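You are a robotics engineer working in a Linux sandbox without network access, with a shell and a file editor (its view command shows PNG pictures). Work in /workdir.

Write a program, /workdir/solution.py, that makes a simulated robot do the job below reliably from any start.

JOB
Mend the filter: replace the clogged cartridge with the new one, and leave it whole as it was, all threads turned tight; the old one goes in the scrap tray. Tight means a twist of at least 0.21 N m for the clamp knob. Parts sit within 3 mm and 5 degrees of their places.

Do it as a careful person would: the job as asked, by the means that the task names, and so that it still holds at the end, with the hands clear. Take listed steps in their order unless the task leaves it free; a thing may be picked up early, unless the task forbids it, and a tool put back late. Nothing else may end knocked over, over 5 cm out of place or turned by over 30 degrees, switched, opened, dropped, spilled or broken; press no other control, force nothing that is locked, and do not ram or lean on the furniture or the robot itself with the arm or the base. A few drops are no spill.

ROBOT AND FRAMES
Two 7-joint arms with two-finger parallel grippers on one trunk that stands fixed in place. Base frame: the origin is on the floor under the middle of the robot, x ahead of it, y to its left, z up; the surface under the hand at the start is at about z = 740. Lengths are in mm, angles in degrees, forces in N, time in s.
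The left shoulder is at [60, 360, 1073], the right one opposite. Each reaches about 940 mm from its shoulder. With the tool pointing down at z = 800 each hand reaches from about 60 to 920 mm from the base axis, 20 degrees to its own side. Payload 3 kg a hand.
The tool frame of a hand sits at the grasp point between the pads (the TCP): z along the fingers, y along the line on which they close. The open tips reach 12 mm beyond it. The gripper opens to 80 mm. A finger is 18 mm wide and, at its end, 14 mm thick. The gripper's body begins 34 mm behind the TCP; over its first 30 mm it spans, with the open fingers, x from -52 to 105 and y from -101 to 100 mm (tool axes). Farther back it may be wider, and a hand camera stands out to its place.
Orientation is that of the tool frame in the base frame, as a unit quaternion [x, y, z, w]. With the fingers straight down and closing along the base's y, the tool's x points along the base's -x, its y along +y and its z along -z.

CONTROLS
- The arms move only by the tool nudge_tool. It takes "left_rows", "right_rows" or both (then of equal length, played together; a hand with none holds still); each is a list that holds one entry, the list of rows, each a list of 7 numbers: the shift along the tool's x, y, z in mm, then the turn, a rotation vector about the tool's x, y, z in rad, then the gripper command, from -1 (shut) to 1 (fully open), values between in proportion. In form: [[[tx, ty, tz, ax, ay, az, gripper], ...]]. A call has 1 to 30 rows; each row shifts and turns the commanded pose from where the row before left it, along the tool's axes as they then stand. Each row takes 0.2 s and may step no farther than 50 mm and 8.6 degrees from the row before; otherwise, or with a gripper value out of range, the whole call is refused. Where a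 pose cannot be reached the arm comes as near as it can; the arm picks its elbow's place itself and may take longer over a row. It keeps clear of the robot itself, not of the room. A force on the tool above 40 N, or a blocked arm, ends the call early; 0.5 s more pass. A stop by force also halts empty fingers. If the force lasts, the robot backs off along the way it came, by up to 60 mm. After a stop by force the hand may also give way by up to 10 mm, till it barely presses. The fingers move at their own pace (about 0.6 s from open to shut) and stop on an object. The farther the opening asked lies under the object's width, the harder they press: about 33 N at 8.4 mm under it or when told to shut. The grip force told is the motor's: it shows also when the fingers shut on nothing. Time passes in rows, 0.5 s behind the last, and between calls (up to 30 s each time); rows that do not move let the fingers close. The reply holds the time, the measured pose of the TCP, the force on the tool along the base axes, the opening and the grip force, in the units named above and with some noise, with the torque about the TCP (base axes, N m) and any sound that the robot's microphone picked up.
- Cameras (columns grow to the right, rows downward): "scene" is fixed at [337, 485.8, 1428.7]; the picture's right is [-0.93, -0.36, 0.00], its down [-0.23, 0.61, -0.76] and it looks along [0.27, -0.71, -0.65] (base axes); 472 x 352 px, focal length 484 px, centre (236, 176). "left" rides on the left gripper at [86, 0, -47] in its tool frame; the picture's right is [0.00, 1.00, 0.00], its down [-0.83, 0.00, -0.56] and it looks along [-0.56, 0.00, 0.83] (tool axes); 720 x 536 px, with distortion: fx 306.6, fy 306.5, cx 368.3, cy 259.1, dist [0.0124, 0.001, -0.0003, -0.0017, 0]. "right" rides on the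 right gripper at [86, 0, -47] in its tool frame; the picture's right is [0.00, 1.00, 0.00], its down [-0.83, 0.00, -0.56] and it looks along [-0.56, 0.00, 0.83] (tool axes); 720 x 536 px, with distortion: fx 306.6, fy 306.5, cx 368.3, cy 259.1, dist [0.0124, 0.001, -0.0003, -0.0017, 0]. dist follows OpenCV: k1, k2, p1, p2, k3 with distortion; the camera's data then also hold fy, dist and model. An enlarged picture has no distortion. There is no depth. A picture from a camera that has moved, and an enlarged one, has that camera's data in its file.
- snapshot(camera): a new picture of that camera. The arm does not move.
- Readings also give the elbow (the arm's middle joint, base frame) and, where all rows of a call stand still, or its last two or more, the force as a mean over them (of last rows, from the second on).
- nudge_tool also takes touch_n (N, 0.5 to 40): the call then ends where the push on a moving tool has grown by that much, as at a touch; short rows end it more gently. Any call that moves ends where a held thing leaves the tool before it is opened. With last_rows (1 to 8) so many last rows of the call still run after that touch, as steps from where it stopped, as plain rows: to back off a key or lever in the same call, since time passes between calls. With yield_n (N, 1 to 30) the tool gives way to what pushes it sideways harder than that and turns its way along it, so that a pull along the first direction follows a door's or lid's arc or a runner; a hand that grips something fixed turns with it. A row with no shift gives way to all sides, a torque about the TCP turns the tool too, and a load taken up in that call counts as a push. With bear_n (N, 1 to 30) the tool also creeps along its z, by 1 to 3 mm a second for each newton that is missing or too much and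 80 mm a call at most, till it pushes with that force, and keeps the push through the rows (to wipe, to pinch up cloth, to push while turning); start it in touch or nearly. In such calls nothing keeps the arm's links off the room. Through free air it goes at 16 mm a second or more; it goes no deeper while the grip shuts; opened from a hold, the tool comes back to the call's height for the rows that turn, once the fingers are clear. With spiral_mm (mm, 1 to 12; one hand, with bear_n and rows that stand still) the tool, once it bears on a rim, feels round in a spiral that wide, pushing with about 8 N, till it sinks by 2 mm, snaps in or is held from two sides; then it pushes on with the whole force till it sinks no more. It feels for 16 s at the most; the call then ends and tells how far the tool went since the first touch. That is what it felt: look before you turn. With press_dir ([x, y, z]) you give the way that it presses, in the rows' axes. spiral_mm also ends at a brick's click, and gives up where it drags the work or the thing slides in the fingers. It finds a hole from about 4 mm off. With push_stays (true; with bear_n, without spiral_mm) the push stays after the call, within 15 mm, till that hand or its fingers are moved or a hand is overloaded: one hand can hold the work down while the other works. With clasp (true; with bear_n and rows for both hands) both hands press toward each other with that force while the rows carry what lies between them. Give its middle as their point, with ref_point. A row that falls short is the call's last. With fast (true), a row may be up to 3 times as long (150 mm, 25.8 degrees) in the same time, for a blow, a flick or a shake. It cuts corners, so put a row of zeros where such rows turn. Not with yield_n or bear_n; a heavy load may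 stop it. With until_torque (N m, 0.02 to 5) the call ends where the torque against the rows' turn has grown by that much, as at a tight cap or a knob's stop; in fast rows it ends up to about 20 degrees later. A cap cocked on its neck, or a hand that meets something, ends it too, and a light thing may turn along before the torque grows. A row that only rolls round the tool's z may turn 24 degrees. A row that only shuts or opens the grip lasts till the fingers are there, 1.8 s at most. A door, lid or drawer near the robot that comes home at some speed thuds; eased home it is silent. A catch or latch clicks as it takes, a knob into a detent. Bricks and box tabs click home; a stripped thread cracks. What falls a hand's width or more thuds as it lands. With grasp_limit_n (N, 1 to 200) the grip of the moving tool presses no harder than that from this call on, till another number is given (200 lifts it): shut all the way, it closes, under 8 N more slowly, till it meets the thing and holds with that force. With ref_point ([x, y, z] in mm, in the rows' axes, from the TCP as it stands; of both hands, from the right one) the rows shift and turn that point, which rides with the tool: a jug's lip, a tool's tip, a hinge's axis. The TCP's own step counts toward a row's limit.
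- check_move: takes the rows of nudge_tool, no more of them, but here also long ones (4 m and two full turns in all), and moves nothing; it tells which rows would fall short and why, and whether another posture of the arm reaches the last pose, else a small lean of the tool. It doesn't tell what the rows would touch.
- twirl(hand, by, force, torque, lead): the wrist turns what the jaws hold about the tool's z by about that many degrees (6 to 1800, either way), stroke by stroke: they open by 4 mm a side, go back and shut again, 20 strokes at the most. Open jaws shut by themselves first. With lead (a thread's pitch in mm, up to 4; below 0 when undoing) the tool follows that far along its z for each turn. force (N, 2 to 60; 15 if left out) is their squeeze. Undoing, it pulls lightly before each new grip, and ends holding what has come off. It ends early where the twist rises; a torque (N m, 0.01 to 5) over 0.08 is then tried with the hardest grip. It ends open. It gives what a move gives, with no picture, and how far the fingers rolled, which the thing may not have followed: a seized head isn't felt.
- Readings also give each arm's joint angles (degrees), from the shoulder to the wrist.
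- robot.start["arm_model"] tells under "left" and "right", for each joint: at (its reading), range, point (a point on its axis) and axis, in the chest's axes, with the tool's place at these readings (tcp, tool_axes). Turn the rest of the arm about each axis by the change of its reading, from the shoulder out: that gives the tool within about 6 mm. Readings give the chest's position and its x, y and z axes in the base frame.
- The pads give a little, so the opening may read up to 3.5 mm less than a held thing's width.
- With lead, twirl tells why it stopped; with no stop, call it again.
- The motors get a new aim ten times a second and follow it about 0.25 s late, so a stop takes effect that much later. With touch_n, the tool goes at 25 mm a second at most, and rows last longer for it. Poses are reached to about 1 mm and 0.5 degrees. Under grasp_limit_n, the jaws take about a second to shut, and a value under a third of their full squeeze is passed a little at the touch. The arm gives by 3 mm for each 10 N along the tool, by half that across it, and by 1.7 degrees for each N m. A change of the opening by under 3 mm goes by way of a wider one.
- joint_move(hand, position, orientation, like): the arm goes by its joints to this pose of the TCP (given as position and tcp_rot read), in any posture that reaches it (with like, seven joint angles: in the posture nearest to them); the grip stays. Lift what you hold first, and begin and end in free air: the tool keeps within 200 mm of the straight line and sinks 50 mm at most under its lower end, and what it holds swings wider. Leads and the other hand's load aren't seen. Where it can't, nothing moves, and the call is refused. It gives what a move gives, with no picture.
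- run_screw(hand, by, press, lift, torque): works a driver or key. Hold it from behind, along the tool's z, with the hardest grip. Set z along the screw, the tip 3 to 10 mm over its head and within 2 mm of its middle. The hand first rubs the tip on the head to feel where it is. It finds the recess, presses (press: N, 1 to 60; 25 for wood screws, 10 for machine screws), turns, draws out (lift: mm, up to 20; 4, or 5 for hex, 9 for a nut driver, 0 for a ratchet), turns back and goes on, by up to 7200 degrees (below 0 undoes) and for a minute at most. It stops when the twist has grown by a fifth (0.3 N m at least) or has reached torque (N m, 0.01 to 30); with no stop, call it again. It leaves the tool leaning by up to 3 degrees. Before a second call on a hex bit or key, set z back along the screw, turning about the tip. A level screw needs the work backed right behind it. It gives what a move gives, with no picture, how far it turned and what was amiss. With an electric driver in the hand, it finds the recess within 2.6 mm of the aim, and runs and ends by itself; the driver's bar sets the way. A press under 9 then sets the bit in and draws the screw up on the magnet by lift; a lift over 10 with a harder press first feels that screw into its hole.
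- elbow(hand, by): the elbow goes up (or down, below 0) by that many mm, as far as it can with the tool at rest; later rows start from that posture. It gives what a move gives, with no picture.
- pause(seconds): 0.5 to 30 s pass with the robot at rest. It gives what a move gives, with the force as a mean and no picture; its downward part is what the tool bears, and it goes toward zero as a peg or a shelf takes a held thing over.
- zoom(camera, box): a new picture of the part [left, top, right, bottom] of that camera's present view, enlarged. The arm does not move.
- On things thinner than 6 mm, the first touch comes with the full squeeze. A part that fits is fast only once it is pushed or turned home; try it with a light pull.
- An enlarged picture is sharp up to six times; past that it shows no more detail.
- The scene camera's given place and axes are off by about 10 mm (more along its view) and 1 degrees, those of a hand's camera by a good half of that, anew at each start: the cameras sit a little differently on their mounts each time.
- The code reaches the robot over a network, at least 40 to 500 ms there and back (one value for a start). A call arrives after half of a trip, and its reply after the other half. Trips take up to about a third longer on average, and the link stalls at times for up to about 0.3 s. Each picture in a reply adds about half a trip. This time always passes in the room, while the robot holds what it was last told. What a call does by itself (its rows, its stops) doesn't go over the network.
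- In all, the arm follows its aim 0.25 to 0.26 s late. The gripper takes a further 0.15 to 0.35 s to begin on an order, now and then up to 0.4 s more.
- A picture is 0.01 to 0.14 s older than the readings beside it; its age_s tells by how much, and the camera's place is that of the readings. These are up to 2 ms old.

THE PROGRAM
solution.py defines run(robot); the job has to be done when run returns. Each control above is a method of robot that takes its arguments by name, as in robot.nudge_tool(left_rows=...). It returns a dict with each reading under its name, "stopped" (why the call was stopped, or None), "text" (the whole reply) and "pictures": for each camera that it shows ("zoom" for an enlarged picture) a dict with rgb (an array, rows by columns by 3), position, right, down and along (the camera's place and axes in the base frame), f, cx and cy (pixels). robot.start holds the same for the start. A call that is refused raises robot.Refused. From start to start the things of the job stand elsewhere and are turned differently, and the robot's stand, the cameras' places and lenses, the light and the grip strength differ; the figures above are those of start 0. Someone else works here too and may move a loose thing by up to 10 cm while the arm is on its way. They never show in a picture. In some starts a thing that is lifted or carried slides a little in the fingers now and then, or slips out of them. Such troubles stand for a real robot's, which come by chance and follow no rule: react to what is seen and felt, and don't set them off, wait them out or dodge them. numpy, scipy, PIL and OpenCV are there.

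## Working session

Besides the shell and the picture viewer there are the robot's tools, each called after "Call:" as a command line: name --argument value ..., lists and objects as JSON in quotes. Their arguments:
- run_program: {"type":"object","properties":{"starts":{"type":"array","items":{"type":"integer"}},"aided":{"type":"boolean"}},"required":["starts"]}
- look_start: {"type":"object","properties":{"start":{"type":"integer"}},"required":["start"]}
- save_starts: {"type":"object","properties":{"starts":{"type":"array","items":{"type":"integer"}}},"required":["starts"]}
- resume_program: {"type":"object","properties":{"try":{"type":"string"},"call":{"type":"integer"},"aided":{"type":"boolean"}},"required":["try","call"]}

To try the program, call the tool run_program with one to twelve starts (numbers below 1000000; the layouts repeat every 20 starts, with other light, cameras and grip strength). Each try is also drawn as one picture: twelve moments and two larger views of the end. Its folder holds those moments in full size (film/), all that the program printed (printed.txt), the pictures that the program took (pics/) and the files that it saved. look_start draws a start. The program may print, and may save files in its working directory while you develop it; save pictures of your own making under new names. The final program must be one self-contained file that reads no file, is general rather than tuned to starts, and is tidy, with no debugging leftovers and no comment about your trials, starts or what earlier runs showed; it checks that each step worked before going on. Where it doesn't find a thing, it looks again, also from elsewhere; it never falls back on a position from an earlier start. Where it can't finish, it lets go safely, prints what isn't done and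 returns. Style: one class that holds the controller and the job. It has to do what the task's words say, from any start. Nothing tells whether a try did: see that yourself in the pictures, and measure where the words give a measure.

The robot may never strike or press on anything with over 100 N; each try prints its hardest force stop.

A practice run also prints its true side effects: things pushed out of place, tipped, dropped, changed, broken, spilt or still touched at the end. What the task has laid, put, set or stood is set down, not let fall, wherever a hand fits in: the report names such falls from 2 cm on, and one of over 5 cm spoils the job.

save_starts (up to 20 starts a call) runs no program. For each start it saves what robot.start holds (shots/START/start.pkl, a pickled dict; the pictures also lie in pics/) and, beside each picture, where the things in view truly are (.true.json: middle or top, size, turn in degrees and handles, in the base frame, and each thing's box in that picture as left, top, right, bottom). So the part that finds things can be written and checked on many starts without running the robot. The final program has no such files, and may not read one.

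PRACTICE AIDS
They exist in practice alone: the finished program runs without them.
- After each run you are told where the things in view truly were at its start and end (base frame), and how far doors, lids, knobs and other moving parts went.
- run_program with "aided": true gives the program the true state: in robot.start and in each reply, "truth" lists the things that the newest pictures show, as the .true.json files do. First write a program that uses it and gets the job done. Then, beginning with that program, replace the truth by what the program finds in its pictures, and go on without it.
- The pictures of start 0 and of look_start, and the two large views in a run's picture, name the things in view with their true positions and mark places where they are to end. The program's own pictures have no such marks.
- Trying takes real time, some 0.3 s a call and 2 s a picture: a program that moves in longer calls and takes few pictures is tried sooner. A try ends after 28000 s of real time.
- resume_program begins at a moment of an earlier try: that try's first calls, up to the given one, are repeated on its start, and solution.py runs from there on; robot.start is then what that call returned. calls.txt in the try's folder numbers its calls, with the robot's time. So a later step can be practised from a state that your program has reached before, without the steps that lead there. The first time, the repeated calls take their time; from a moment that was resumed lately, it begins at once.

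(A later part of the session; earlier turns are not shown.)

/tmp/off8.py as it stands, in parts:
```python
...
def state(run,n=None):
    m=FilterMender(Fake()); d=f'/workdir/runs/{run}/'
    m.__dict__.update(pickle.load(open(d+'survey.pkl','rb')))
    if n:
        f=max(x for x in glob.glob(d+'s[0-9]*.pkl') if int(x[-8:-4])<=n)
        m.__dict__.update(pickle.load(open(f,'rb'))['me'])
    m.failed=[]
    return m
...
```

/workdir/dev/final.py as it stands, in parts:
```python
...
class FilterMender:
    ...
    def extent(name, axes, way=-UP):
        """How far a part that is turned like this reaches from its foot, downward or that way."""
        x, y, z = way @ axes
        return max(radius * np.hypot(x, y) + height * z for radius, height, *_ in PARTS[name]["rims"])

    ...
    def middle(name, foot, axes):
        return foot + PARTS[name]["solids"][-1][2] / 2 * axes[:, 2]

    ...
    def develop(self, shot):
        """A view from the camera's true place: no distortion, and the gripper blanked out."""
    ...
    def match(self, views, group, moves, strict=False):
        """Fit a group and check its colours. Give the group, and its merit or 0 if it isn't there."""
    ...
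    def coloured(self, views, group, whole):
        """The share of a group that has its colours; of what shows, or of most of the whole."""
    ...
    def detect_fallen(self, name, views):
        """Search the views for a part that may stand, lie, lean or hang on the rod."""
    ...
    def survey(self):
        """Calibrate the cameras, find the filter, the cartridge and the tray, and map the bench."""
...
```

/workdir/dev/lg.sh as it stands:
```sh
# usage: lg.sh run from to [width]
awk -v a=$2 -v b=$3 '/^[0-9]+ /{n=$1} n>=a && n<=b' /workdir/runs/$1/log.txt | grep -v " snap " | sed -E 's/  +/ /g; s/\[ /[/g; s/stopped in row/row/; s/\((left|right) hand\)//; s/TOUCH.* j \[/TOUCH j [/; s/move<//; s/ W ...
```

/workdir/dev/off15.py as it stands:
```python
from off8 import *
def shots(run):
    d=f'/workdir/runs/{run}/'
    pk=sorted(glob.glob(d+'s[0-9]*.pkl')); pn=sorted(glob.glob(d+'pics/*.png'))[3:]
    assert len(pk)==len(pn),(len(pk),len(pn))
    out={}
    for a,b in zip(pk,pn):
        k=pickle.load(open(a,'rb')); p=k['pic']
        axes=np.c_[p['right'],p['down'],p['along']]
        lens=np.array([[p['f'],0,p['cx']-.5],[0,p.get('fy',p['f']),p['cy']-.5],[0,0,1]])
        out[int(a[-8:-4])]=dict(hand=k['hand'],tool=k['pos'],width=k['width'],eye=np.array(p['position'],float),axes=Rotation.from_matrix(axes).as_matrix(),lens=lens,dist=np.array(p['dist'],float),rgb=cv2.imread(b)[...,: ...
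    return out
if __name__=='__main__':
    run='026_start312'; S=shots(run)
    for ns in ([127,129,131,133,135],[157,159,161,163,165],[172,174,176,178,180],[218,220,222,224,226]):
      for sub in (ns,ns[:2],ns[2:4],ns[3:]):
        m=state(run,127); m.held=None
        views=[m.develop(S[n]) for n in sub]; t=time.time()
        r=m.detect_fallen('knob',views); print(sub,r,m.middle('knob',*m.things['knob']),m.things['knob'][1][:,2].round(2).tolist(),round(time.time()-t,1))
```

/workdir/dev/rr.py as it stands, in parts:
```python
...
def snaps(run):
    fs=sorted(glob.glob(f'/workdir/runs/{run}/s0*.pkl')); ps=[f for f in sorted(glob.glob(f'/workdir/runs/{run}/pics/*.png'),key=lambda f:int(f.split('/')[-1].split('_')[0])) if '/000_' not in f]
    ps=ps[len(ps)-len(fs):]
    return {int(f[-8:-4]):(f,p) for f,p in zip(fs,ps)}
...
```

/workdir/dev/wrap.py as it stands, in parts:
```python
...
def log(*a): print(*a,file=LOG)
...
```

```bash
cd /workdir; grep -n -E "STEP|MISHAP|INJECT|RECOVER|fallen| grip " runs/028_start309/log.txt | tail -14 | cut -c1-170; echo ---; grep -n -E "STEP|MISHAP|INJECT|RECOVER|fallen| grip " runs/028_start311/log.txt | sed -n 1,60p | cut -c1-170; sh dev/lg.sh 028_start311 372 394 150 | sed -E 's/ j \[.*//'
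```

```text
168:STEP remove plate
186:INJECT plate remove [ 500.3 -100.2  876.1]
188:MISHAP drop plate
189:RECOVER {'plate'} ['old']
207:   fallen plate 5 True [498.5 -99.5 734.5] axis [-0.01, -0.07, -1.0] TRUE [498.0, -98.0, 751.0] 0 156
208:STEP remove plate
209:STEP scrap
241:STEP mount new
254:INJECT new mount [460.   -3.3 980.6]
256:MISHAP drop new
257:RECOVER {'new'} []
275:   fallen new 5 True [460.7  -3.  770. ] axis [0.0, 0.0, 1.0] TRUE [461.0, -3.0, 770.0] 0 201
276:STEP mount new
315:STEP mount plate
---
1:STEP survey
27:STEP remove knob
49:INJECT new remove [621.   45.4 992.3]
51:MISHAP drop new
52:RECOVER {'new'} ['old', 'plate', 'hood', 'knob']
80:   fallen new 5 True [602.1 137.7 758.6] axis [-0.13, 0.98, -0.12] TRUE [600.0, 136.0, 761.0] 90 56
81:STEP remove knob
85:   grip 12.7 left [600.5 149.5 758.  277.8  30. ] 40 56
86:   grip 12.3 left [598.9 161.3 758.  277.8  30. ] 40 56
117:   fallen new 5 True [575.3 141.3 770. ] axis [0.0, 0.0, 1.0] TRUE [575.0, 142.0, 770.0] 0 85
245:INJECT knob remove [574.1 126.  929. ]
247:MISHAP drop knob
248:RECOVER {'knob'} ['old', 'plate', 'hood']
267:   fallen knob 5 True [577.4 130.6 754.8] axis [-0.51, -0.5, 0.7] TRUE [573.0, 126.0, 754.0] 0 204
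268:STEP remove knob
269:STEP remove hood
287:INJECT hood remove [529.4 214.3 971.8]
289:MISHAP drop hood
290:RECOVER {'hood'} ['old', 'plate']
309:   fallen hood 5 True [528.  212.7 784. ] axis [0.0, 0.0, 1.0] TRUE [527.0, 212.0, 784.0] 0 233
310:STEP remove hood
311:STEP remove plate
339:STEP scrap
374:STEP mount new
413:STEP mount plate
457:STEP mount hood
501:STEP mount knob
502:   grip 4.9 left [573.7 127.  759.9  44.3 -50. ] 32 48
503:   grip 4.9 left [573.7 127.  759.9  44.3 -50. ] 32 42
537:   fallen knob 5 True [560.7 169.1 755.4] axis [-0.15, -0.05, 0.99] TRUE [559.0, 169.0, 754.0] 0 376
547:MISHAP the knob isn't between the fingers
548:RECOVER set() ['new', 'plate', 'hood']
553:STEP mount knob
563:MISHAP the knob isn't between the fingers
564:RECOVER set() ['new', 'plate', 'hood']
569:STEP mount knob
579:MISHAP the knob isn't between the fingers
580:RECOVER set() ['new', 'plate', 'hood']
585:STEP mount knob
595:MISHAP the knob isn't between the fingers
596:RECOVER set() ['new', 'plate', 'hood']
601:STEP mount knob
611:MISHAP the knob isn't between the fingers
612:RECOVER set() ['new', 'plate', 'hood']
617:STEP mount knob
627:MISHAP the knob isn't between the fingers
628:RECOVER set() ['new', 'plate', 'hood']
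633:STEP mount knob
643:MISHAP the knob isn't between the fingers
644:RECOVER set() ['new', 'plate', 'hood']
649:STEP mount knob
659:MISHAP the knob isn't between the fingers
660:RECOVER set() ['new', 'plate', 'hood']
665:STEP mount knob
675:MISHAP the knob isn't between the fingers
676:RECOVER set() ['new', 'plate', 'hood']
681:STEP mount knob
691:MISHAP the knob isn't between the fingers
373 t872 go_high<lookouts l [560.5 228.8 1079.2] [-80. 15.] F [0.1 0.1 -0.1] Tz -0.02 w 47.5
375 t875 go_high<lookouts l [619.5 118.1 1059.8] [-140. 0.] F [-0.1 -0.1 -0.1] Tz 0.02 w 47.5
 match knob strict 0.74 0.98 OK [562.8 169.8 741.8]
 fallen knob 5 True [560.7 169.1 755.4] axis [-0.15, -0.05, 0.99] TRUE [559.0, 169.0, 754.0] 0 376
377 t892 travel<travel l [559.7 170. 936.7] [-6. 0.] F [-0.1 0.1 -0. ] Tz -0.03 w 50.4
 match knob 0.7 1.0 OK [562.5 170.1 741.8]
 locate knob True [562.5 170.1 741.8] ERR [3.5 1.1 1.8] tilt 0
379 t894 take<fetch l [558.9 169.7 936.9] [-6. 0.] F [-0.2 -0.3 -0.1] Tz 0.0 w 50.4
380 t901 feel<take l [559.2 168.7 790.3] [-6. 0.] F [1.2 0.3 0.9] Tz -0.03 w 50.4
381 t903 feel<take l [558.8 169.5 765.4] [-6. 0.] F [0.2 0.1 -0.1] Tz -0.04 w 50.4
 match knob 0.26 1.0 NO [560.2 168.9 741.8]
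MISHAP the knob isn't between the fingers
RECOVER set() ['new', 'plate', 'hood']
383 t906 let_go<recover<recover l [558.8 169.5 765.5] [-6. 0.] F [-0. -0.1 0. ] Tz -0.01 w 50.4
384 t911 let_go<recover l [558. 168.8 936.5] [-6. -0.] F [-0.3 0. 0.1] Tz -0.01 w 50.4
385 t912 go_high<rest l [556.2 164.8 1058.7] [-6. -0.] F [0.1 0.2 0.4] Tz 0.01 w 50.4
386 t915 go_high<rest l [421.5 396.8 1151.4] [0. 0.] F [-0.5 0.5 -0.1] Tz 0.02 w 50.4
STEP mount knob
387 t918 travel<travel l [560.4 164.7 937.2] [-6. -0.] F [0.4 -0.7 -0.5] Tz 0.0 w 50.4
 match knob 0.52 1.0 OK [562.4 169.9 741.8]
 locate knob True [562.4 169.9 741.8] ERR [3.4 0.9 1.8] tilt 0
389 t920 take<fetch l [560.2 165.8 937.2] [-6. -0.] F [0.1 -0.2 -0.5] Tz -0.01 w 50.4
390 t927 feel<take l [557.9 168.2 789.5] [-6. -0.] F [-0.7 0.6 0.9] Tz -0.01 w 50.4
391 t929 feel<take l [558.1 169. 764.2] [-6. -0.] F [-0.1 -0. -0.4] Tz 0.02 w 50.4
 match knob 0.29 0.97 NO [559.6 168.9 741.8]
MISHAP the knob isn't between the fingers
RECOVER set() ['new', 'plate', 'hood']
393 t932 let_go<recover<recover l [558.1 169. 764.2] [-6. -0.] F [0.1 0.1 0.1] Tz 0.03 w 50.4
394 t936 let_go<recover l [557. 166.8 936.2] [-6. -0.] F [0.1 0.2 0.1] Tz -0.03 w 50.4
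```

```bash
cd /workdir; sh dev/lg.sh 028_start307 168 215 150 | sed -E 's/ j \[.*//' | grep -v "go_high<look"; echo ---; grep -n -E "STEP|MISHAP|INJECT|RECOVER|fallen.*True| grip |plan" runs/028_start313/log.txt | cut -c1-170 | head -24
```

```text
168 t392 jaws<grip<take r [543.2 63.3 861.2] [-4. -0.] F [-0. 0.1 0.1] Tz 0.0 w 40.7
169 t394 take<fetch r [544.8 62.2 872.5] [-4. -0.] F [-0.1 -0. -0.4] Tz 0.02 w 40.7
170 t397 take<fetch r [544.4 62.1 991.1] [-4. -0.] F [0.1 -0.1 -0.3] Tz 0.02 w 40.7
 match old 0.8 1.0 OK [545.7 61.6 924.5]
 load old [-1.4 -0.8 66.6] ERR [0.7 -0.4 -0.5] tilt 0
172 t401 travel<travel r [514.3 -156.1 992.8] [-6. 0.] F [0.1 -1.2 -0.5] Tz -0.01 w 53.1 heard: thud
INJECT old scrap [514.3 -156.1 992.8]
173 t402 jaws<travel r [514.7 -155.2 993.4] [-6. 0.] F [-0.2 -0.1 0. ] Tz -0.03 w 0.0
MISHAP drop old
RECOVER {'old'} []
174 t404 let_go<recover<recover r [514.7 -155.2 993.3] [-6. 0.] F [0. -0. 0.1] Tz 0.0 w 0.0
175 t406 jaws<release<let_go r [514.7 -155.2 993.3] [-6. 0.] F [-0.3 0.2 -0.1] Tz 0.02 w 16.2
176 t407 release<let_go r [514.8 -155.1 992.3] [-6. -0.] F [-0.1 0.1 0. ] Tz 0.0 w 16.2
177 t409 go_high<rest r [514.9 -155.6 1057.1] [-6. -0.] F [0.1 0.4 0.4] Tz 0.02 w 16.2
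178 t411 go_high<rest r [423.6 -401. 1146. ] [-0. -0.] F [-0.6 -0.4 0.3] Tz -0.01 w 16.2
 match old strict 0.83 0.95 OK [513. -348. 760.7]
 match old strict 0.84 0.95 OK [513. -348. 760.6]
 match old strict 0.79 0.98 OK [523.8 -289. 761.2]
 match old strict 0.79 0.97 OK [523.8 -289. 761.1]
 fallen old 5 True [518.4 -318.5 760.9] axis [0.18, 0.98, 0.01] TRUE [518.0, -318.0, 761.0] 90 188
STEP scrap
 grip 5.6 right [520.6 -306.7 760.9 79.6 -25. ] 40 56
 grip 5.6 right [520.6 -306.7 760.9 79.6 -25. ] 40 56
189 t437 travel<travel r [523.2 -306.7 934.5] [80. -0.] F [-0.1 -0.4 -0.1] Tz 0.01 w 56.1
 match old 0.83 1.0 OK [512.8 -347.6 760.6]
 locate old True [512.8 -347.6 760.6] ERR [-5.2 -29.6 28.6] tilt 90
191 t439 travel<travel r [522.5 -306.9 943.2] [80. -0.] F [-0.4 -0. -0.2] Tz 0.0 w 56.1
192 t441 travel<travel r [520.7 -307.9 943.3] [79. -25.] F [-0.1 0. 0.2] Tz -0.01 w 56.1
193 t448 feel<rescue r [519.8 -308.7 793.2] [79. -25.] F [-0.3 -0.1 0.8] Tz -0.02 w 56.1
194 t450 feel<rescue r [519.1 -309.4 760.3] [79. -25.] F [-0.1 0.1 -0.3] Tz -0.02 w 56.1
195 t452 jaws<grip<rescue r [519.2 -309.4 760. ] [79. -25.] F [0.1 -0.1 -0.2] Tz 0.03 w 41.1
196 t456 travel<travel r [518.8 -307.9 969.5] [79. -25.] F [-0.3 0. -0.3] Tz 0.0 w 41.1
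197 t458 travel<travel r [519.6 -308.2 972. ] [79. -0.] F [-0.2 0.1 -0.2] Tz -0.02 w 41.1
198 t463 travel<travel r [679.1 -192.5 970.1] [-75. 0.] F [0.2 0. -0.5] Tz 0.03 w 40.7
199 t465 travel<travel r [679.9 -192.2 970.2] [-75. -25.] F [-0.2 0. -0.1] Tz 0.01 w 40.7
200 t472 lower<set_down r [678.7 -192.4 820.3] [-75. -25.] F [0.4 0.7 -0.4] Tz -0.04 w 40.7
201 t475 lower<set_down r [680.5 -192.8 765.8] [-75. -25.] F [0.3 0.2 -0.6] Tz 0.02 w 40.7
202 t477 lower<set_down r [679.6 -193. 760.9] [-75. -25.] F [0.4 -0.7 -0.4] Tz 0.01 w 40.7 row 6 : TOUCH
203 t479 jaws<release<set_down r [679.6 -193. 760.9] [-75. -25.] F [0.2 -0.1 0.1] Tz 0.01 w 57.2
204 t483 release<set_down r [677.8 -192.2 937. ] [-75. -25.] F [-0.3 0.2 0.2] Tz -0.02 w 57.2
 match old strict 0.85 0.98 OK [681.4 -215.1 760.3]
 match old strict 0.85 1.0 OK [681.4 -215.1 760.3]
 match old strict 0.85 0.96 OK [665.5 -157.2 760.5]
 match old strict 0.84 0.99 OK [665.6 -157.2 760.6]
 fallen old 5 True [673.5 -186.2 760.6] axis [-0.26, 0.96, 0.01] TRUE [673.0, -186.0, 761.0] 90 215
 grip 12.8 right [676.6 -197.7 760.5 -74.6 -50. ] 40 56
 grip 12.8 right [676.6 -197.7 760.5 105.4 30. ] 40 56
---
1:STEP survey
27:STEP remove knob
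30:   plan ('left', np.float64(-75.76631513336426), True)
45:INJECT new remove [591.5  99.2 991.2]
47:MISHAP drop new
48:RECOVER {'new'} ['old', 'plate', 'hood', 'knob']
68:   fallen new 5 True [561.5  63.1 762.9] axis [0.59, 0.8, 0.02] TRUE [561.0, 64.0, 761.0] 90 50
69:STEP remove knob
73:   plan ('left', np.float64(-75.76631513336426), True)
74:   grip 5.5 left [547.2  43.8 762.5  53.6   0. ] 40 56
75:   grip 5.5 left [547.2  43.8 762.5 233.6   0. ] 40 56
106:   fallen new 5 True [476.4  48.  761.8] axis [0.95, -0.32, 0.01] TRUE [476.0, 49.0, 761.0] 90 77
107:   grip 13.0 left [453.7  55.7 761.4 161.3 -50. ] 40 56
108:   grip 13.0 left [453.7  55.7 761.4 341.3  30. ] 40 56
141:   fallen new 5 True [490.3  50.8 770. ] axis [0.0, 0.0, 1.0] TRUE [489.0, 51.0, 770.0] 180 106
160:INJECT new remove [440.8 -99.1 954.7]
162:MISHAP drop new
163:RECOVER {'new'} ['old', 'plate', 'hood', 'knob']
198:MISHAP in recover the new is nowhere to be seen
199:RECOVER {'new'} ['old', 'plate', 'hood', 'knob']
232:MISHAP in recover the new is nowhere to be seen
233:RECOVER {'new'} ['old', 'plate', 'hood', 'knob']
266:MISHAP in recover the new is nowhere to be seen
267:RECOVER {'new'} ['old', 'plate', 'hood', 'knob']
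```

```bash
cd /workdir; sh dev/lg.sh 028_start307 216 275 150 | sed -E 's/ j \[.*//' | grep -v -E "go_high<look|^ match"; grep -n -E "STEP|INJECT|on_rod|fallen.*True" runs/028_start304/log.txt | tail -12 | cut -c1-150;  grep -n -E "INJECT|fallen.*True" runs/028_start310/log.txt | cut -c1-150; ls runs | wc -l; for r in runs/02[0-8]*; do n=$(grep -c "fallen" $r/log.txt 2>/dev/null); [ "$n" != 0 ] && echo -n "$(basename $r):$n:$(ls $r/*.pkl 2>/dev/null | wc -l) "; done
```

```text
216 t515 travel<travel r [676.1 -199.1 940.4] [-75. -0.] F [0.9 -0.2 -0.6] Tz -0.01 w 55.8
217 t516 travel<travel r [676. -199.2 940.4] [-75. -0.] F [-0.4 0.3 -0.4] Tz -0.01 w 55.8
 locate old True [664.8 -157.7 760.9] ERR [-8.2 28.3 26.9] tilt 90
219 t518 travel<travel r [676.4 -198. 955. ] [-75. -0.] F [0. -0.2 0.3] Tz 0.0 w 55.8
220 t520 travel<travel r [675.9 -198.5 955.1] [-75. -50.] F [0. 0. 0.1] Tz -0.02 w 55.8
221 t527 feel<rescue r [676.1 -198.4 807.5] [-75. -50.] F [0.3 0.8 0.2] Tz 0.01 w 55.8
222 t530 feel<rescue r [676.4 -197.2 762.6] [-75. -50.] F [-0.1 0.1 -0.3] Tz 0.0 w 55.8
223 t532 jaws<grip<rescue r [676.5 -197.2 762.6] [-75. -50.] F [-0.1 -0.1 -0.1] Tz 0.0 w 41.1
224 t536 travel<travel r [675. -197.1 983.8] [-75. -50.] F [-0.2 0. 0.1] Tz -0.03 w 41.1
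225 t539 travel<travel r [677.2 -196.6 983.8] [-75. -0.] F [-0.1 0.1 -0.2] Tz -0.02 w 40.8
226 t543 travel<travel r [469.9 -25.3 983.1] [39. 0.] F [0.1 0.1 -0.2] Tz 0.0 w 40.7
227 t545 travel<travel r [469.6 -24.5 984.5] [39. 30.] F [-0.1 0.2 0.2] Tz 0.02 w 40.8
228 t552 lower<set_down r [469.1 -25.7 836.4] [39. 30.] F [0.4 0.7 0. ] Tz 0.0 w 40.8
229 t554 lower<set_down r [468.4 -26.9 793.9] [39. 30.] F [0.4 0. -0.2] Tz 0.01 w 40.7
230 t557 lower<set_down r [467. -25.9 784.7] [39. 30.] F [0.3 0.1 -0.2] Tz 0.03 w 40.7 row 9 : TOUCH
231 t558 jaws<release<set_down r [468. -26.2 784.7] [39. 30.] F [-0.1 0.1 0. ] Tz 0.0 w 56.6
232 t562 release<set_down r [468.2 -25.9 935.7] [39. 30.] F [0.1 -0.1 0.1] Tz 0.0 w 56.6
 fallen old 5 True [468.5 -29.5 770. ] axis [0.0, 0.0, 1.0] TRUE [468.0, -29.0, 770.0] 0 243
244 t592 travel<travel r [469.9 -29.4 936.6] [-6. 0.] F [-0.2 0.4 -0.2] Tz -0.02 w 58.7
 locate old True [468.4 -29.3 740. ] ERR [0.4 -0.3 0. ] tilt 0
246 t594 take<fetch r [470. -29.4 936.7] [-6. 0.] F [0. 0.3 0. ] Tz -0.01 w 58.7
247 t600 feel<take r [468.7 -28.9 806.7] [-6. 0.] F [-0.1 0.3 -0.2] Tz -0.02 w 58.7
249 t602 settle<take r [468.2 -29.7 806.9] [-6. 0.] F [0.1 -0. -0.1] Tz 0.0 w 58.7
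250 t603 settle<take r [467.7 -28.4 806.7] [-6. 0.] F [0.2 0. 0.1] Tz -0.02 w 58.7
251 t605 jaws<grip<take r [467.7 -28.4 806.6] [-6. 0.] F [-0.2 -0.2 0.1] Tz -0.01 w 41.2
252 t608 take<fetch r [468.8 -28.9 819.3] [-6. 0.] F [0.1 -0.1 -0.2] Tz -0.01 w 41.2
253 t612 take<fetch r [468.7 -29.7 991.4] [-6. 0.] F [-0.6 -0. -0.2] Tz -0.03 w 41.2
 load old [-1. -0.5 67.3] ERR [0.8 -0.6 -0.9] tilt 0
255 t614 travel<travel r [513.5 -155.4 991.4] [24. 0.] F [0. -0.2 -0.3] Tz -0.02 w 41.2
 load old [-1.1 -0.2 67.4] ERR [1. -0.1 -1. ] tilt 0
 tray True [515. -155. 740.] ERR [-0. 0. 0.] tilt 0
257 t622 lower<put r [517.1 -155.2 843. ] [24. 0.] F [0.2 -0.2 0.3] Tz 0.01 w 41.2
258 t624 lower<put r [515.9 -155.2 817.3] [24. 0.] F [-0.2 -0.1 -0.5] Tz -0.01 w 41.2
259 t626 lower<put r [516.4 -154.8 811.1] [24. 0.] F [-0.6 0.7 -0.8] Tz -0.01 w 41.2 row 7 : TOUCH
 load old [-0.5 -0.2 67.8] ERR [0.4 -0.7 -0.7] tilt 0
261 t627 jaws<release<put r [516.5 -154.8 811.1] [24. 0.] F [-0.1 0.3 0.3] Tz 0.02 w 56.9
262 t631 release<put r [518.1 -155.3 937.6] [24. 0.] F [-0.1 0.2 0.3] Tz -0.02 w 56.9
 locate old True [516.6 -154.9 744. ] ERR [-0.4 -0.9 0. ] tilt 0
STEP mount new
264 t634 travel<travel r [663.4 84.9 934.2] [-38. -0.] F [0.4 0.4 0.1] Tz 0.02 w 58.4
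 locate new True [663.3 85.3 740. ] ERR [-0.7 -0.7 0. ] tilt 0
266 t636 take<fetch r [663.3 84.8 934.1] [-38. -0.] F [0.2 -0.2 -0.3] Tz 0.04 w 58.4
267 t642 feel<take r [662.8 85.5 806.6] [-38. -0.] F [0.1 0.1 0.1] Tz 0.01 w 58.4
269 t644 jaws<grip<take r [662.8 85.6 806.9] [-38. -0.] F [-0. -0.5 1.3] Tz 0.02 w 40.6
270 t647 take<fetch r [663.5 85.2 818.2] [-38. -0.] F [-0.1 0.2 -0.1] Tz 0.01 w 40.6
271 t651 take<fetch r [662.5 85.6 990.7] [-38. -0.] F [-0.1 -0. -0.3] Tz 0.0 w 40.6
 load new [-1.2 0. 67.4] ERR [0. -0.3 -0.7] tilt 0
273 t654 travel<travel r [544.9 64.3 992.2] [-38. -0.] F [-0.4 -0. -0.7] Tz -0.01 w 40.6
 load new [-1. -0.2 67.1] ERR [0.1 -0.6 0.1] tilt 0
 locate base True [544.6 62.2 740. ] ERR [-0.4 -0.8 0. ] tilt 0
275 t656 settle<thread_on r [544.1 62.6 992.4] [-38. -0.] F [-0.1 0.3 -0.5] Tz 0.01 w 40.6
289:STEP mount hood
302:INJECT hood mount [544.5  77.9 997.5]
323:   fallen hood 5 True [541.4  78.  784. ] axis [0.0, 0.0, 1.0] TRUE [542.0, 77.0, 784.0] 0 218
324:STEP mount hood
357:238 snap right look<on_rod<on_rod
361:   on_rod hood True [597.6 -62.3 795. ] ERR [ 0.6 -0.3  0. ] tilt 0
362:STEP mount knob
399:262 snap right look<on_rod<on_rod
403:   on_rod knob True [597.8 -61.6 889. ] ERR [ 0.8 -0.6  0. ] tilt 0
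404:STEP tighten
467:317 snap right look<on_rod<on_rod
471:   on_rod knob True [598.4 -61.3 883. ] ERR [-0.6 -0.3  0. ] tilt 0
203:INJECT old scrap [552.8  57.8 992.8]
264:INJECT new mount [504.8 223.8 992.3]
287:   fallen new 5 True [570.9 211.1 760.3] axis [0.98, -0.2, 0.0] TRUE [571.0, 210.0, 761.0] 90 203
321:   fallen new 5 True [552.  188.2 770. ] axis [0.0, 0.0, 1.0] TRUE [552.0, 188.0, 770.0] 180 230
382:INJECT plate mount [552.9  57.7 942.8]
117
020_start0::0 021_start100:56:84 021_start101:60:405 021_start105:1:72 021_start108:2:80 021_start109:3:84 021_start111:56:98 021_start113:57:111 021_start117:1:20 021_start119:10:104 022_start120:3:95 022_start121:3:79 022_start122:3:84 022_start123:8:115 022_start124:2:78 022_start125:3:84 022_start126:8:127 022_start131:4:93 022_start133:4:92 022_start134:2:80 022_start137:2:83 022_start139:5:83 025_start214:1:72 025_start224:1:71 026_start300:2:77 026_start301:2:79 026_start302:5:91 026_start303:6:119 026_start305:3:78 026_start308:1:67 026_start309:16:166 026_start312:26:77 026_start313:2:74 026_start314:4:101 026_start317:74:145 026_start319:5:89 027_start303::0 028_start303:4:79 028_start304:1:71 028_start305:3:77 028_start306:7:93 028_start307:5:90 028_start309:3:55 028_start310:2:86 028_start311:5:106 028_start312:5:90 028_start313:67:113 028_start315:6:104 028_start319:3:84 
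```

```bash
cd /workdir/dev; nproc; cat > off16.py <<'E'
from off15 import *
import re,os,multiprocessing as mp
NAMES={'knob':'clamp knob','hood':'filter hood','plate':'pressure plate','old':'clogged cartridge','new':'new cartridge'}
def episodes(run):
    out=[]; snaps=[]
    for l in open(f'/workdir/runs/{run}/log.txt'):
        m=re.match(r'(\d+) snap (\w+) (\S+)',l)
        if m: snaps.append(int(m[1]))
        m=re.match(r'   fallen (\w+) 5 ',l)
        if m: out.append((m[1],snaps[-5:]))
    return out
def job(run):
    try: S=shots(run)
    except AssertionError as e: return [f'{run} skip {e}']
    res=[]; seen={}
    for name,ns in episodes(run):
        t=[x for n in ns for x in S[n]['truth'] if x['name']==NAMES[name]]
        t=t[-1] if t else None
        key=(name,t and tuple(np.round(np.array(t['centre'])/5)),S[ns[0]]['hand'])
        seen[key]=seen.get(key,0)+1
        if seen[key]>1: continue
        m=state(run,ns[0]); m.held=None; m.slipped=set()
        views=[m.develop(S[n]) for n in ns]; t0=time.time()
        for k,some in enumerate((views,views[:2],views[2:4],views[3:])):
            r=m.detect_fallen(name,some)
            if r: break
        f,a=m.things[name]; mid=m.middle(name,f,a); tilt=np.degrees(np.arccos(np.clip(a[2,2],-1,1)))
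        if not t or t['centre'][2]<700: v='FALSE' if r else 'ok-'
        elif not r: v='MISSED'
        else:
            dt=abs(tilt-t['tilt'])
            if name in('old','new'): dt=min(dt,abs(180-tilt-t['tilt']))
            v='ok' if np.linalg.norm(mid-t['centre'])<6 and dt<8 else 'OFF'
        res.append(f"{v} {run} {ns[0]} {name} set{k} {mid} tilt {tilt:.0f} true {t and t['centre']} {t and t['tilt']} {time.time()-t0:.0f}s")
    return res
if __name__=='__main__':
    cv2.setNumThreads(1)
    runs=[os.path.basename(d) for p in sys.argv[1:] for d in sorted(glob.glob(f'/workdir/runs/{p}*')) if os.path.exists(d+'/survey.pkl') and episodes(os.path.basename(d))]
    with mp.Pool(os.cpu_count()) as P:
        for r in P.imap_unordered(job,runs):
            for l in r: print(l,flush=True)
E
time OMP_NUM_THREADS=1 OPENBLAS_NUM_THREADS=1 timeout 560 python3 off16.py 028 > e0_028.txt 2>&1; cut -d' ' -f1 e0_028.txt | sort | uniq -c; grep -v "^ok" e0_028.txt
```

```text
2
      4 OFF
     41 ok
      2 ok-
OFF 028_start309 148 plate set0 [498.5 -99.5 734.5] tilt 176 true [498.0, -98.0, 751.0] 0 6s
OFF 028_start311 196 knob set0 [577.4 130.6 754.8] tilt 46 true [573.0, 126.0, 754.0] 0 10s
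OFF 028_start311 368 knob set0 [560.7 169.1 755.4] tilt 9 true [559.0, 169.0, 754.0] 0 11s
OFF 028_start315 103 knob set0 [548.   99.  753.4] tilt 45 true [545.0, 94.0, 754.0] 0 9s
real	3m2.127s
user	5m11.318s
sys	0m24.925s
```

```bash
cd /workdir/dev; (OMP_NUM_THREADS=1 OPENBLAS_NUM_THREADS=1 python3 off16.py 021 022 026 > e0_rest.txt 2>&1 &) ; cat > off17.py <<'E'
from off16 import *
run,n0=sys.argv[1],int(sys.argv[2])
S=shots(run); name,ns=[e for e in episodes(run) if e[1][0]==n0][0]
m=state(run,ns[0]); m.held=None
views=[m.develop(S[n]) for n in ns]
tilt=lambda g: int(np.degrees(np.arccos(np.clip(g[name][1][2,2],-1,1))))
of,om=m.fit,m.match; depth=[0]
def fit(v,g,mv):
    r=of(v,g,mv)
    if not depth[0]: print('guess',tilt(g),m.middle(name,*r[0][name]),round(r[1],2),round(m.coloured(v,r[0],True),2))
    return r
def match(v,g,mv,strict=False):
    depth[0]=1; r=om(v,g,mv,strict); depth[0]=0
    print('  match',len(mv),tilt(g),'->',tilt(r[0]),m.middle(name,*r[0][name]),round(r[1],2),'low',round(r[0][name][0][2]-m.extent(name,r[0][name][1]),1)); return r
m.fit,m.match=fit,match
print(m.detect_fallen(name,views),[x for x in S[ns[-1]]['truth'] if x['name']==NAMES[name]])
E
python3 off17.py 028_start311 196;  python3 off17.py 028_start309 148 | grep -v guess
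```

```text
guess 64 [575.1 134.7 754. ] 0.62 0.92
guess 64 [574.3 133.9 754. ] 0.59 0.9
guess 64 [578.4 133.5 754. ] 0.62 0.9
guess 90 [572.1 137.1 756.5] 0.45 0.81
guess 89 [573.9 138.7 756.5] 0.46 0.84
guess 64 [570. 136. 754.] 0.5 0.84
guess 89 [573.9 124.6 756.5] 0.6 0.77
guess 90 [577.2 130.6 756.5] 0.48 0.85
guess 90 [572.7 130.1 756.5] 0.5 0.86
guess 64 [579.9 131.1 754. ] 0.53 0.88
guess 64 [579.6 130.8 754. ] 0.5 0.89
guess 90 [574.5 124.6 756.5] 0.58 0.78
guess 90 [572.8 126.2 756.5] 0.48 0.83
guess 89 [572.4 131.5 756.5] 0.49 0.9
guess 90 [577.1 129.7 756.5] 0.5 0.93
guess 89 [576.4 130.2 756.5] 0.46 0.84
guess 64 [576.5 137.1 754. ] 0.44 0.88
guess 180 [578.  134.3 754.2] 0.52 0.9
guess 89 [577.7 133.4 756.5] 0.5 0.91
guess 64 [574.1 127.3 754. ] 0.49 0.76
guess 89 [577.  138.2 756.5] 0.36 0.86
guess 64 [576.5 132.4 754. ] 0.4 0.89
guess 64 [576.7 125.6 754. ] 0.46 0.73
guess 64 [574.8 127.5 754. ] 0.52 0.78
guess 64 [573.  126.4 754. ] 0.42 0.69
guess 89 [649.1  -5.1 756.5] 0.39 0.99
guess 64 [643.6  -6.7 754. ] 0.36 0.87
guess 89 [653.1 -11.6 756.5] 0.43 0.77
guess 64 [645.3  -9.6 754. ] 0.41 0.93
guess 64 [643.7 -15.7 754. ] 0.35 0.72
  match 5 64 -> 42 [576.7 132.1 753.2] 1.0 low 737.1
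  match 5 64 -> 44 [575.9 132.8 753.2] 0.97 low 737.2
  match 5 89 -> 98 [573.7 123.  757.3] 0.0 low 739.2
  match 5 64 -> 48 [574.7 132.7 754.2] 0.0 low 738.5
  match 5 90 -> 97 [573.6 123.1 757.1] 0.0 low 739.2
  match 5 64 -> 45 [577.4 130.6 754.8] 1.03 low 738.9
True [{'name': 'clamp knob', 'centre': [573.0, 126.0, 754.0], 'size': [33.0, 33.0, 28.0], 'yaw': -100.0, 'tilt': 0, 'foot_top_z': [740.0, 768.0]}]
  match 5 0 -> 1 [498.6 -98.6 750.9] 1.4 low 739.5
  match 5 125 -> 126 [ 499.2 -100.1  755.5] 0.0 low 741.7
  match 5 125 -> 129 [500.8 -98.8 751.3] 0.0 low 737.4
  match 5 180 -> 175 [498.5 -99.5 734.5] 1.45 low 722.9
  match 5 125 -> 134 [501.2 -98.7 750.2] 0.0 low 736.1
  match 5 125 -> 131 [500.8 -98.1 751. ] 0.0 low 737.0
True [{'name': 'pressure plate', 'centre': [498.0, -98.0, 751.0], 'size': [43.0, 43.0, 22.0], 'yaw': -83.0, 'tilt': 0, 'foot_top_z': [740.0, 762.0]}]
```

```bash
cd /workdir/dev; sleep 420; cut -d' ' -f1 e0_rest.txt | sort | uniq -c; grep -v "^ok" e0_rest.txt; pgrep -f off16 | wc -l; grep -n "def detect_fallen" -A 42 final.py
```

```text
      1 021_start100
      1 021_start101
      1 021_start105
      1 021_start108
      1 021_start109
      1 021_start111
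      1 021_start113
      1 021_start117
      1 021_start119
      1 022_start120
      1 022_start121
      1 022_start122
      1 022_start123
      1 022_start124
      1 022_start125
      1 022_start126
      1 022_start131
      1 022_start133
      1 022_start134
      1 022_start137
      1 022_start139
      1 OFF
     42 ok
      2 ok-
021_start100 skip (83, 0)
021_start105 skip (71, 0)
021_start108 skip (79, 0)
021_start109 skip (83, 0)
021_start111 skip (97, 0)
021_start113 skip (110, 0)
021_start117 skip (19, 0)
021_start119 skip (103, 0)
022_start120 skip (94, 0)
022_start121 skip (78, 0)
022_start122 skip (83, 0)
022_start123 skip (114, 0)
022_start124 skip (77, 0)
021_start101 skip (404, 0)
022_start125 skip (83, 0)
022_start126 skip (126, 0)
022_start131 skip (92, 0)
022_start133 skip (91, 0)
022_start134 skip (79, 0)
022_start137 skip (82, 0)
022_start139 skip (82, 0)
OFF 026_start309 147 plate set0 [567.4 -95.6 738.6] tilt 170 true [563.0, -95.0, 756.0] 14 7s
0
662:    def detect_fallen(self, name, views):
663-        """Search the views for a part that may stand, lie, lean or hang on the rod."""
664-        part, base, blobs = PARTS[name], self.things["base"][0], []
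665-        for tilt in (0, *part["lies"]):
666-            for bearing in range(0, 360, 30) if tilt % 180 else [0]:
667-                axes = self.turn(tilt * self.level(bearing))
668-                foot = (TABLE + self.extent(name, axes)) * UP
669-                foot -= axes[:, 2] * [1, 1, 0] * part["solids"][-1][2] / 2
670-                blobs += self.blobs(views, {name: (foot, axes)})
671-                # The knob is small enough to stay on the hood, beside the rod.
672-                for side in range(0, 360, 60) if name == "knob" else ():
673-                    group = {name: (foot + [*base[:2], part["seat"]] + 20 * self.level(side), axes)}
674-                    blobs.append((1.3 * self.coloured(views, group, True), group))
675-        guesses = [self.fit(views, group, self.moves((12, 12, 0), (0, 0, 20)))
676-                   for _, group in sorted(blobs, key=lambda blob: -blob[0])[:30]]
677-        for height in np.arange(part["seat"], 160, 12):
678-            group = {name: (base + height * UP, np.eye(3))}
679-            if self.coloured(views, group, True) > 0.5:
680-                guesses.append(self.fit(views, group, self.moves((14, 14, 7), (14, 14, 0))))
681-        fits = [self.match(views, group, self.moves((4, 4, 4), (12, 12, 0), group[name][1]), True)
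682-                for group, _ in sorted(guesses, key=lambda guess: -guess[1])[:6]]
683-        # The shade under the base's ring can look like a part, but there is no room for one.
684-        middles = [self.middle(name, *group[name]) for group, _ in fits]
685-        if not self.note(name, [fit for fit, middle in zip(fits, middles)
686-                                if middle[2] > TABLE + 50 or not self.on_filter(middle)]):
687-            return False
688-        if name == "hood" and self.hood_reversed(views):
689-            self.things[name] = self.reverse(name, *self.things[name])
690-        foot, axes = self.things[name]
691-        if axes[2, 2] > 0.99 and abs(foot[2] - self.floor(foot)) < 4:
692-            self.things[name] = np.r_[foot[:2], self.floor(foot)], np.eye(3)
693-        return True
694-
695-    def hood_reversed(self, views):
696-        """The hood has the same outline either way round. Tell whether its slots show at its foot."""
697-        (foot, axes), ((radius, _, length),) = self.things["hood"], PARTS["hood"]["solids"]
698-        outward = self.level(np.arange(0, 360, 4)) @ axes.T
699-        rings = foot + radius * outward + np.array([[[SLOTS]], [[length - SLOTS]]]) * axes[:, 2]
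700-        stripes = np.zeros(2)
701-        for view in views:
702-            light = np.log(self.sample(view["rgb"], self.project(view, rings)).sum(2) + 20)
703-            change = np.abs(2 * light - np.roll(light, 3, axis=1) - np.roll(light, -3, axis=1))
704-            shown = np.isfinite(change) & ((self.unit(view["eye"] - rings) * outward).sum(2) > 0.5)
```

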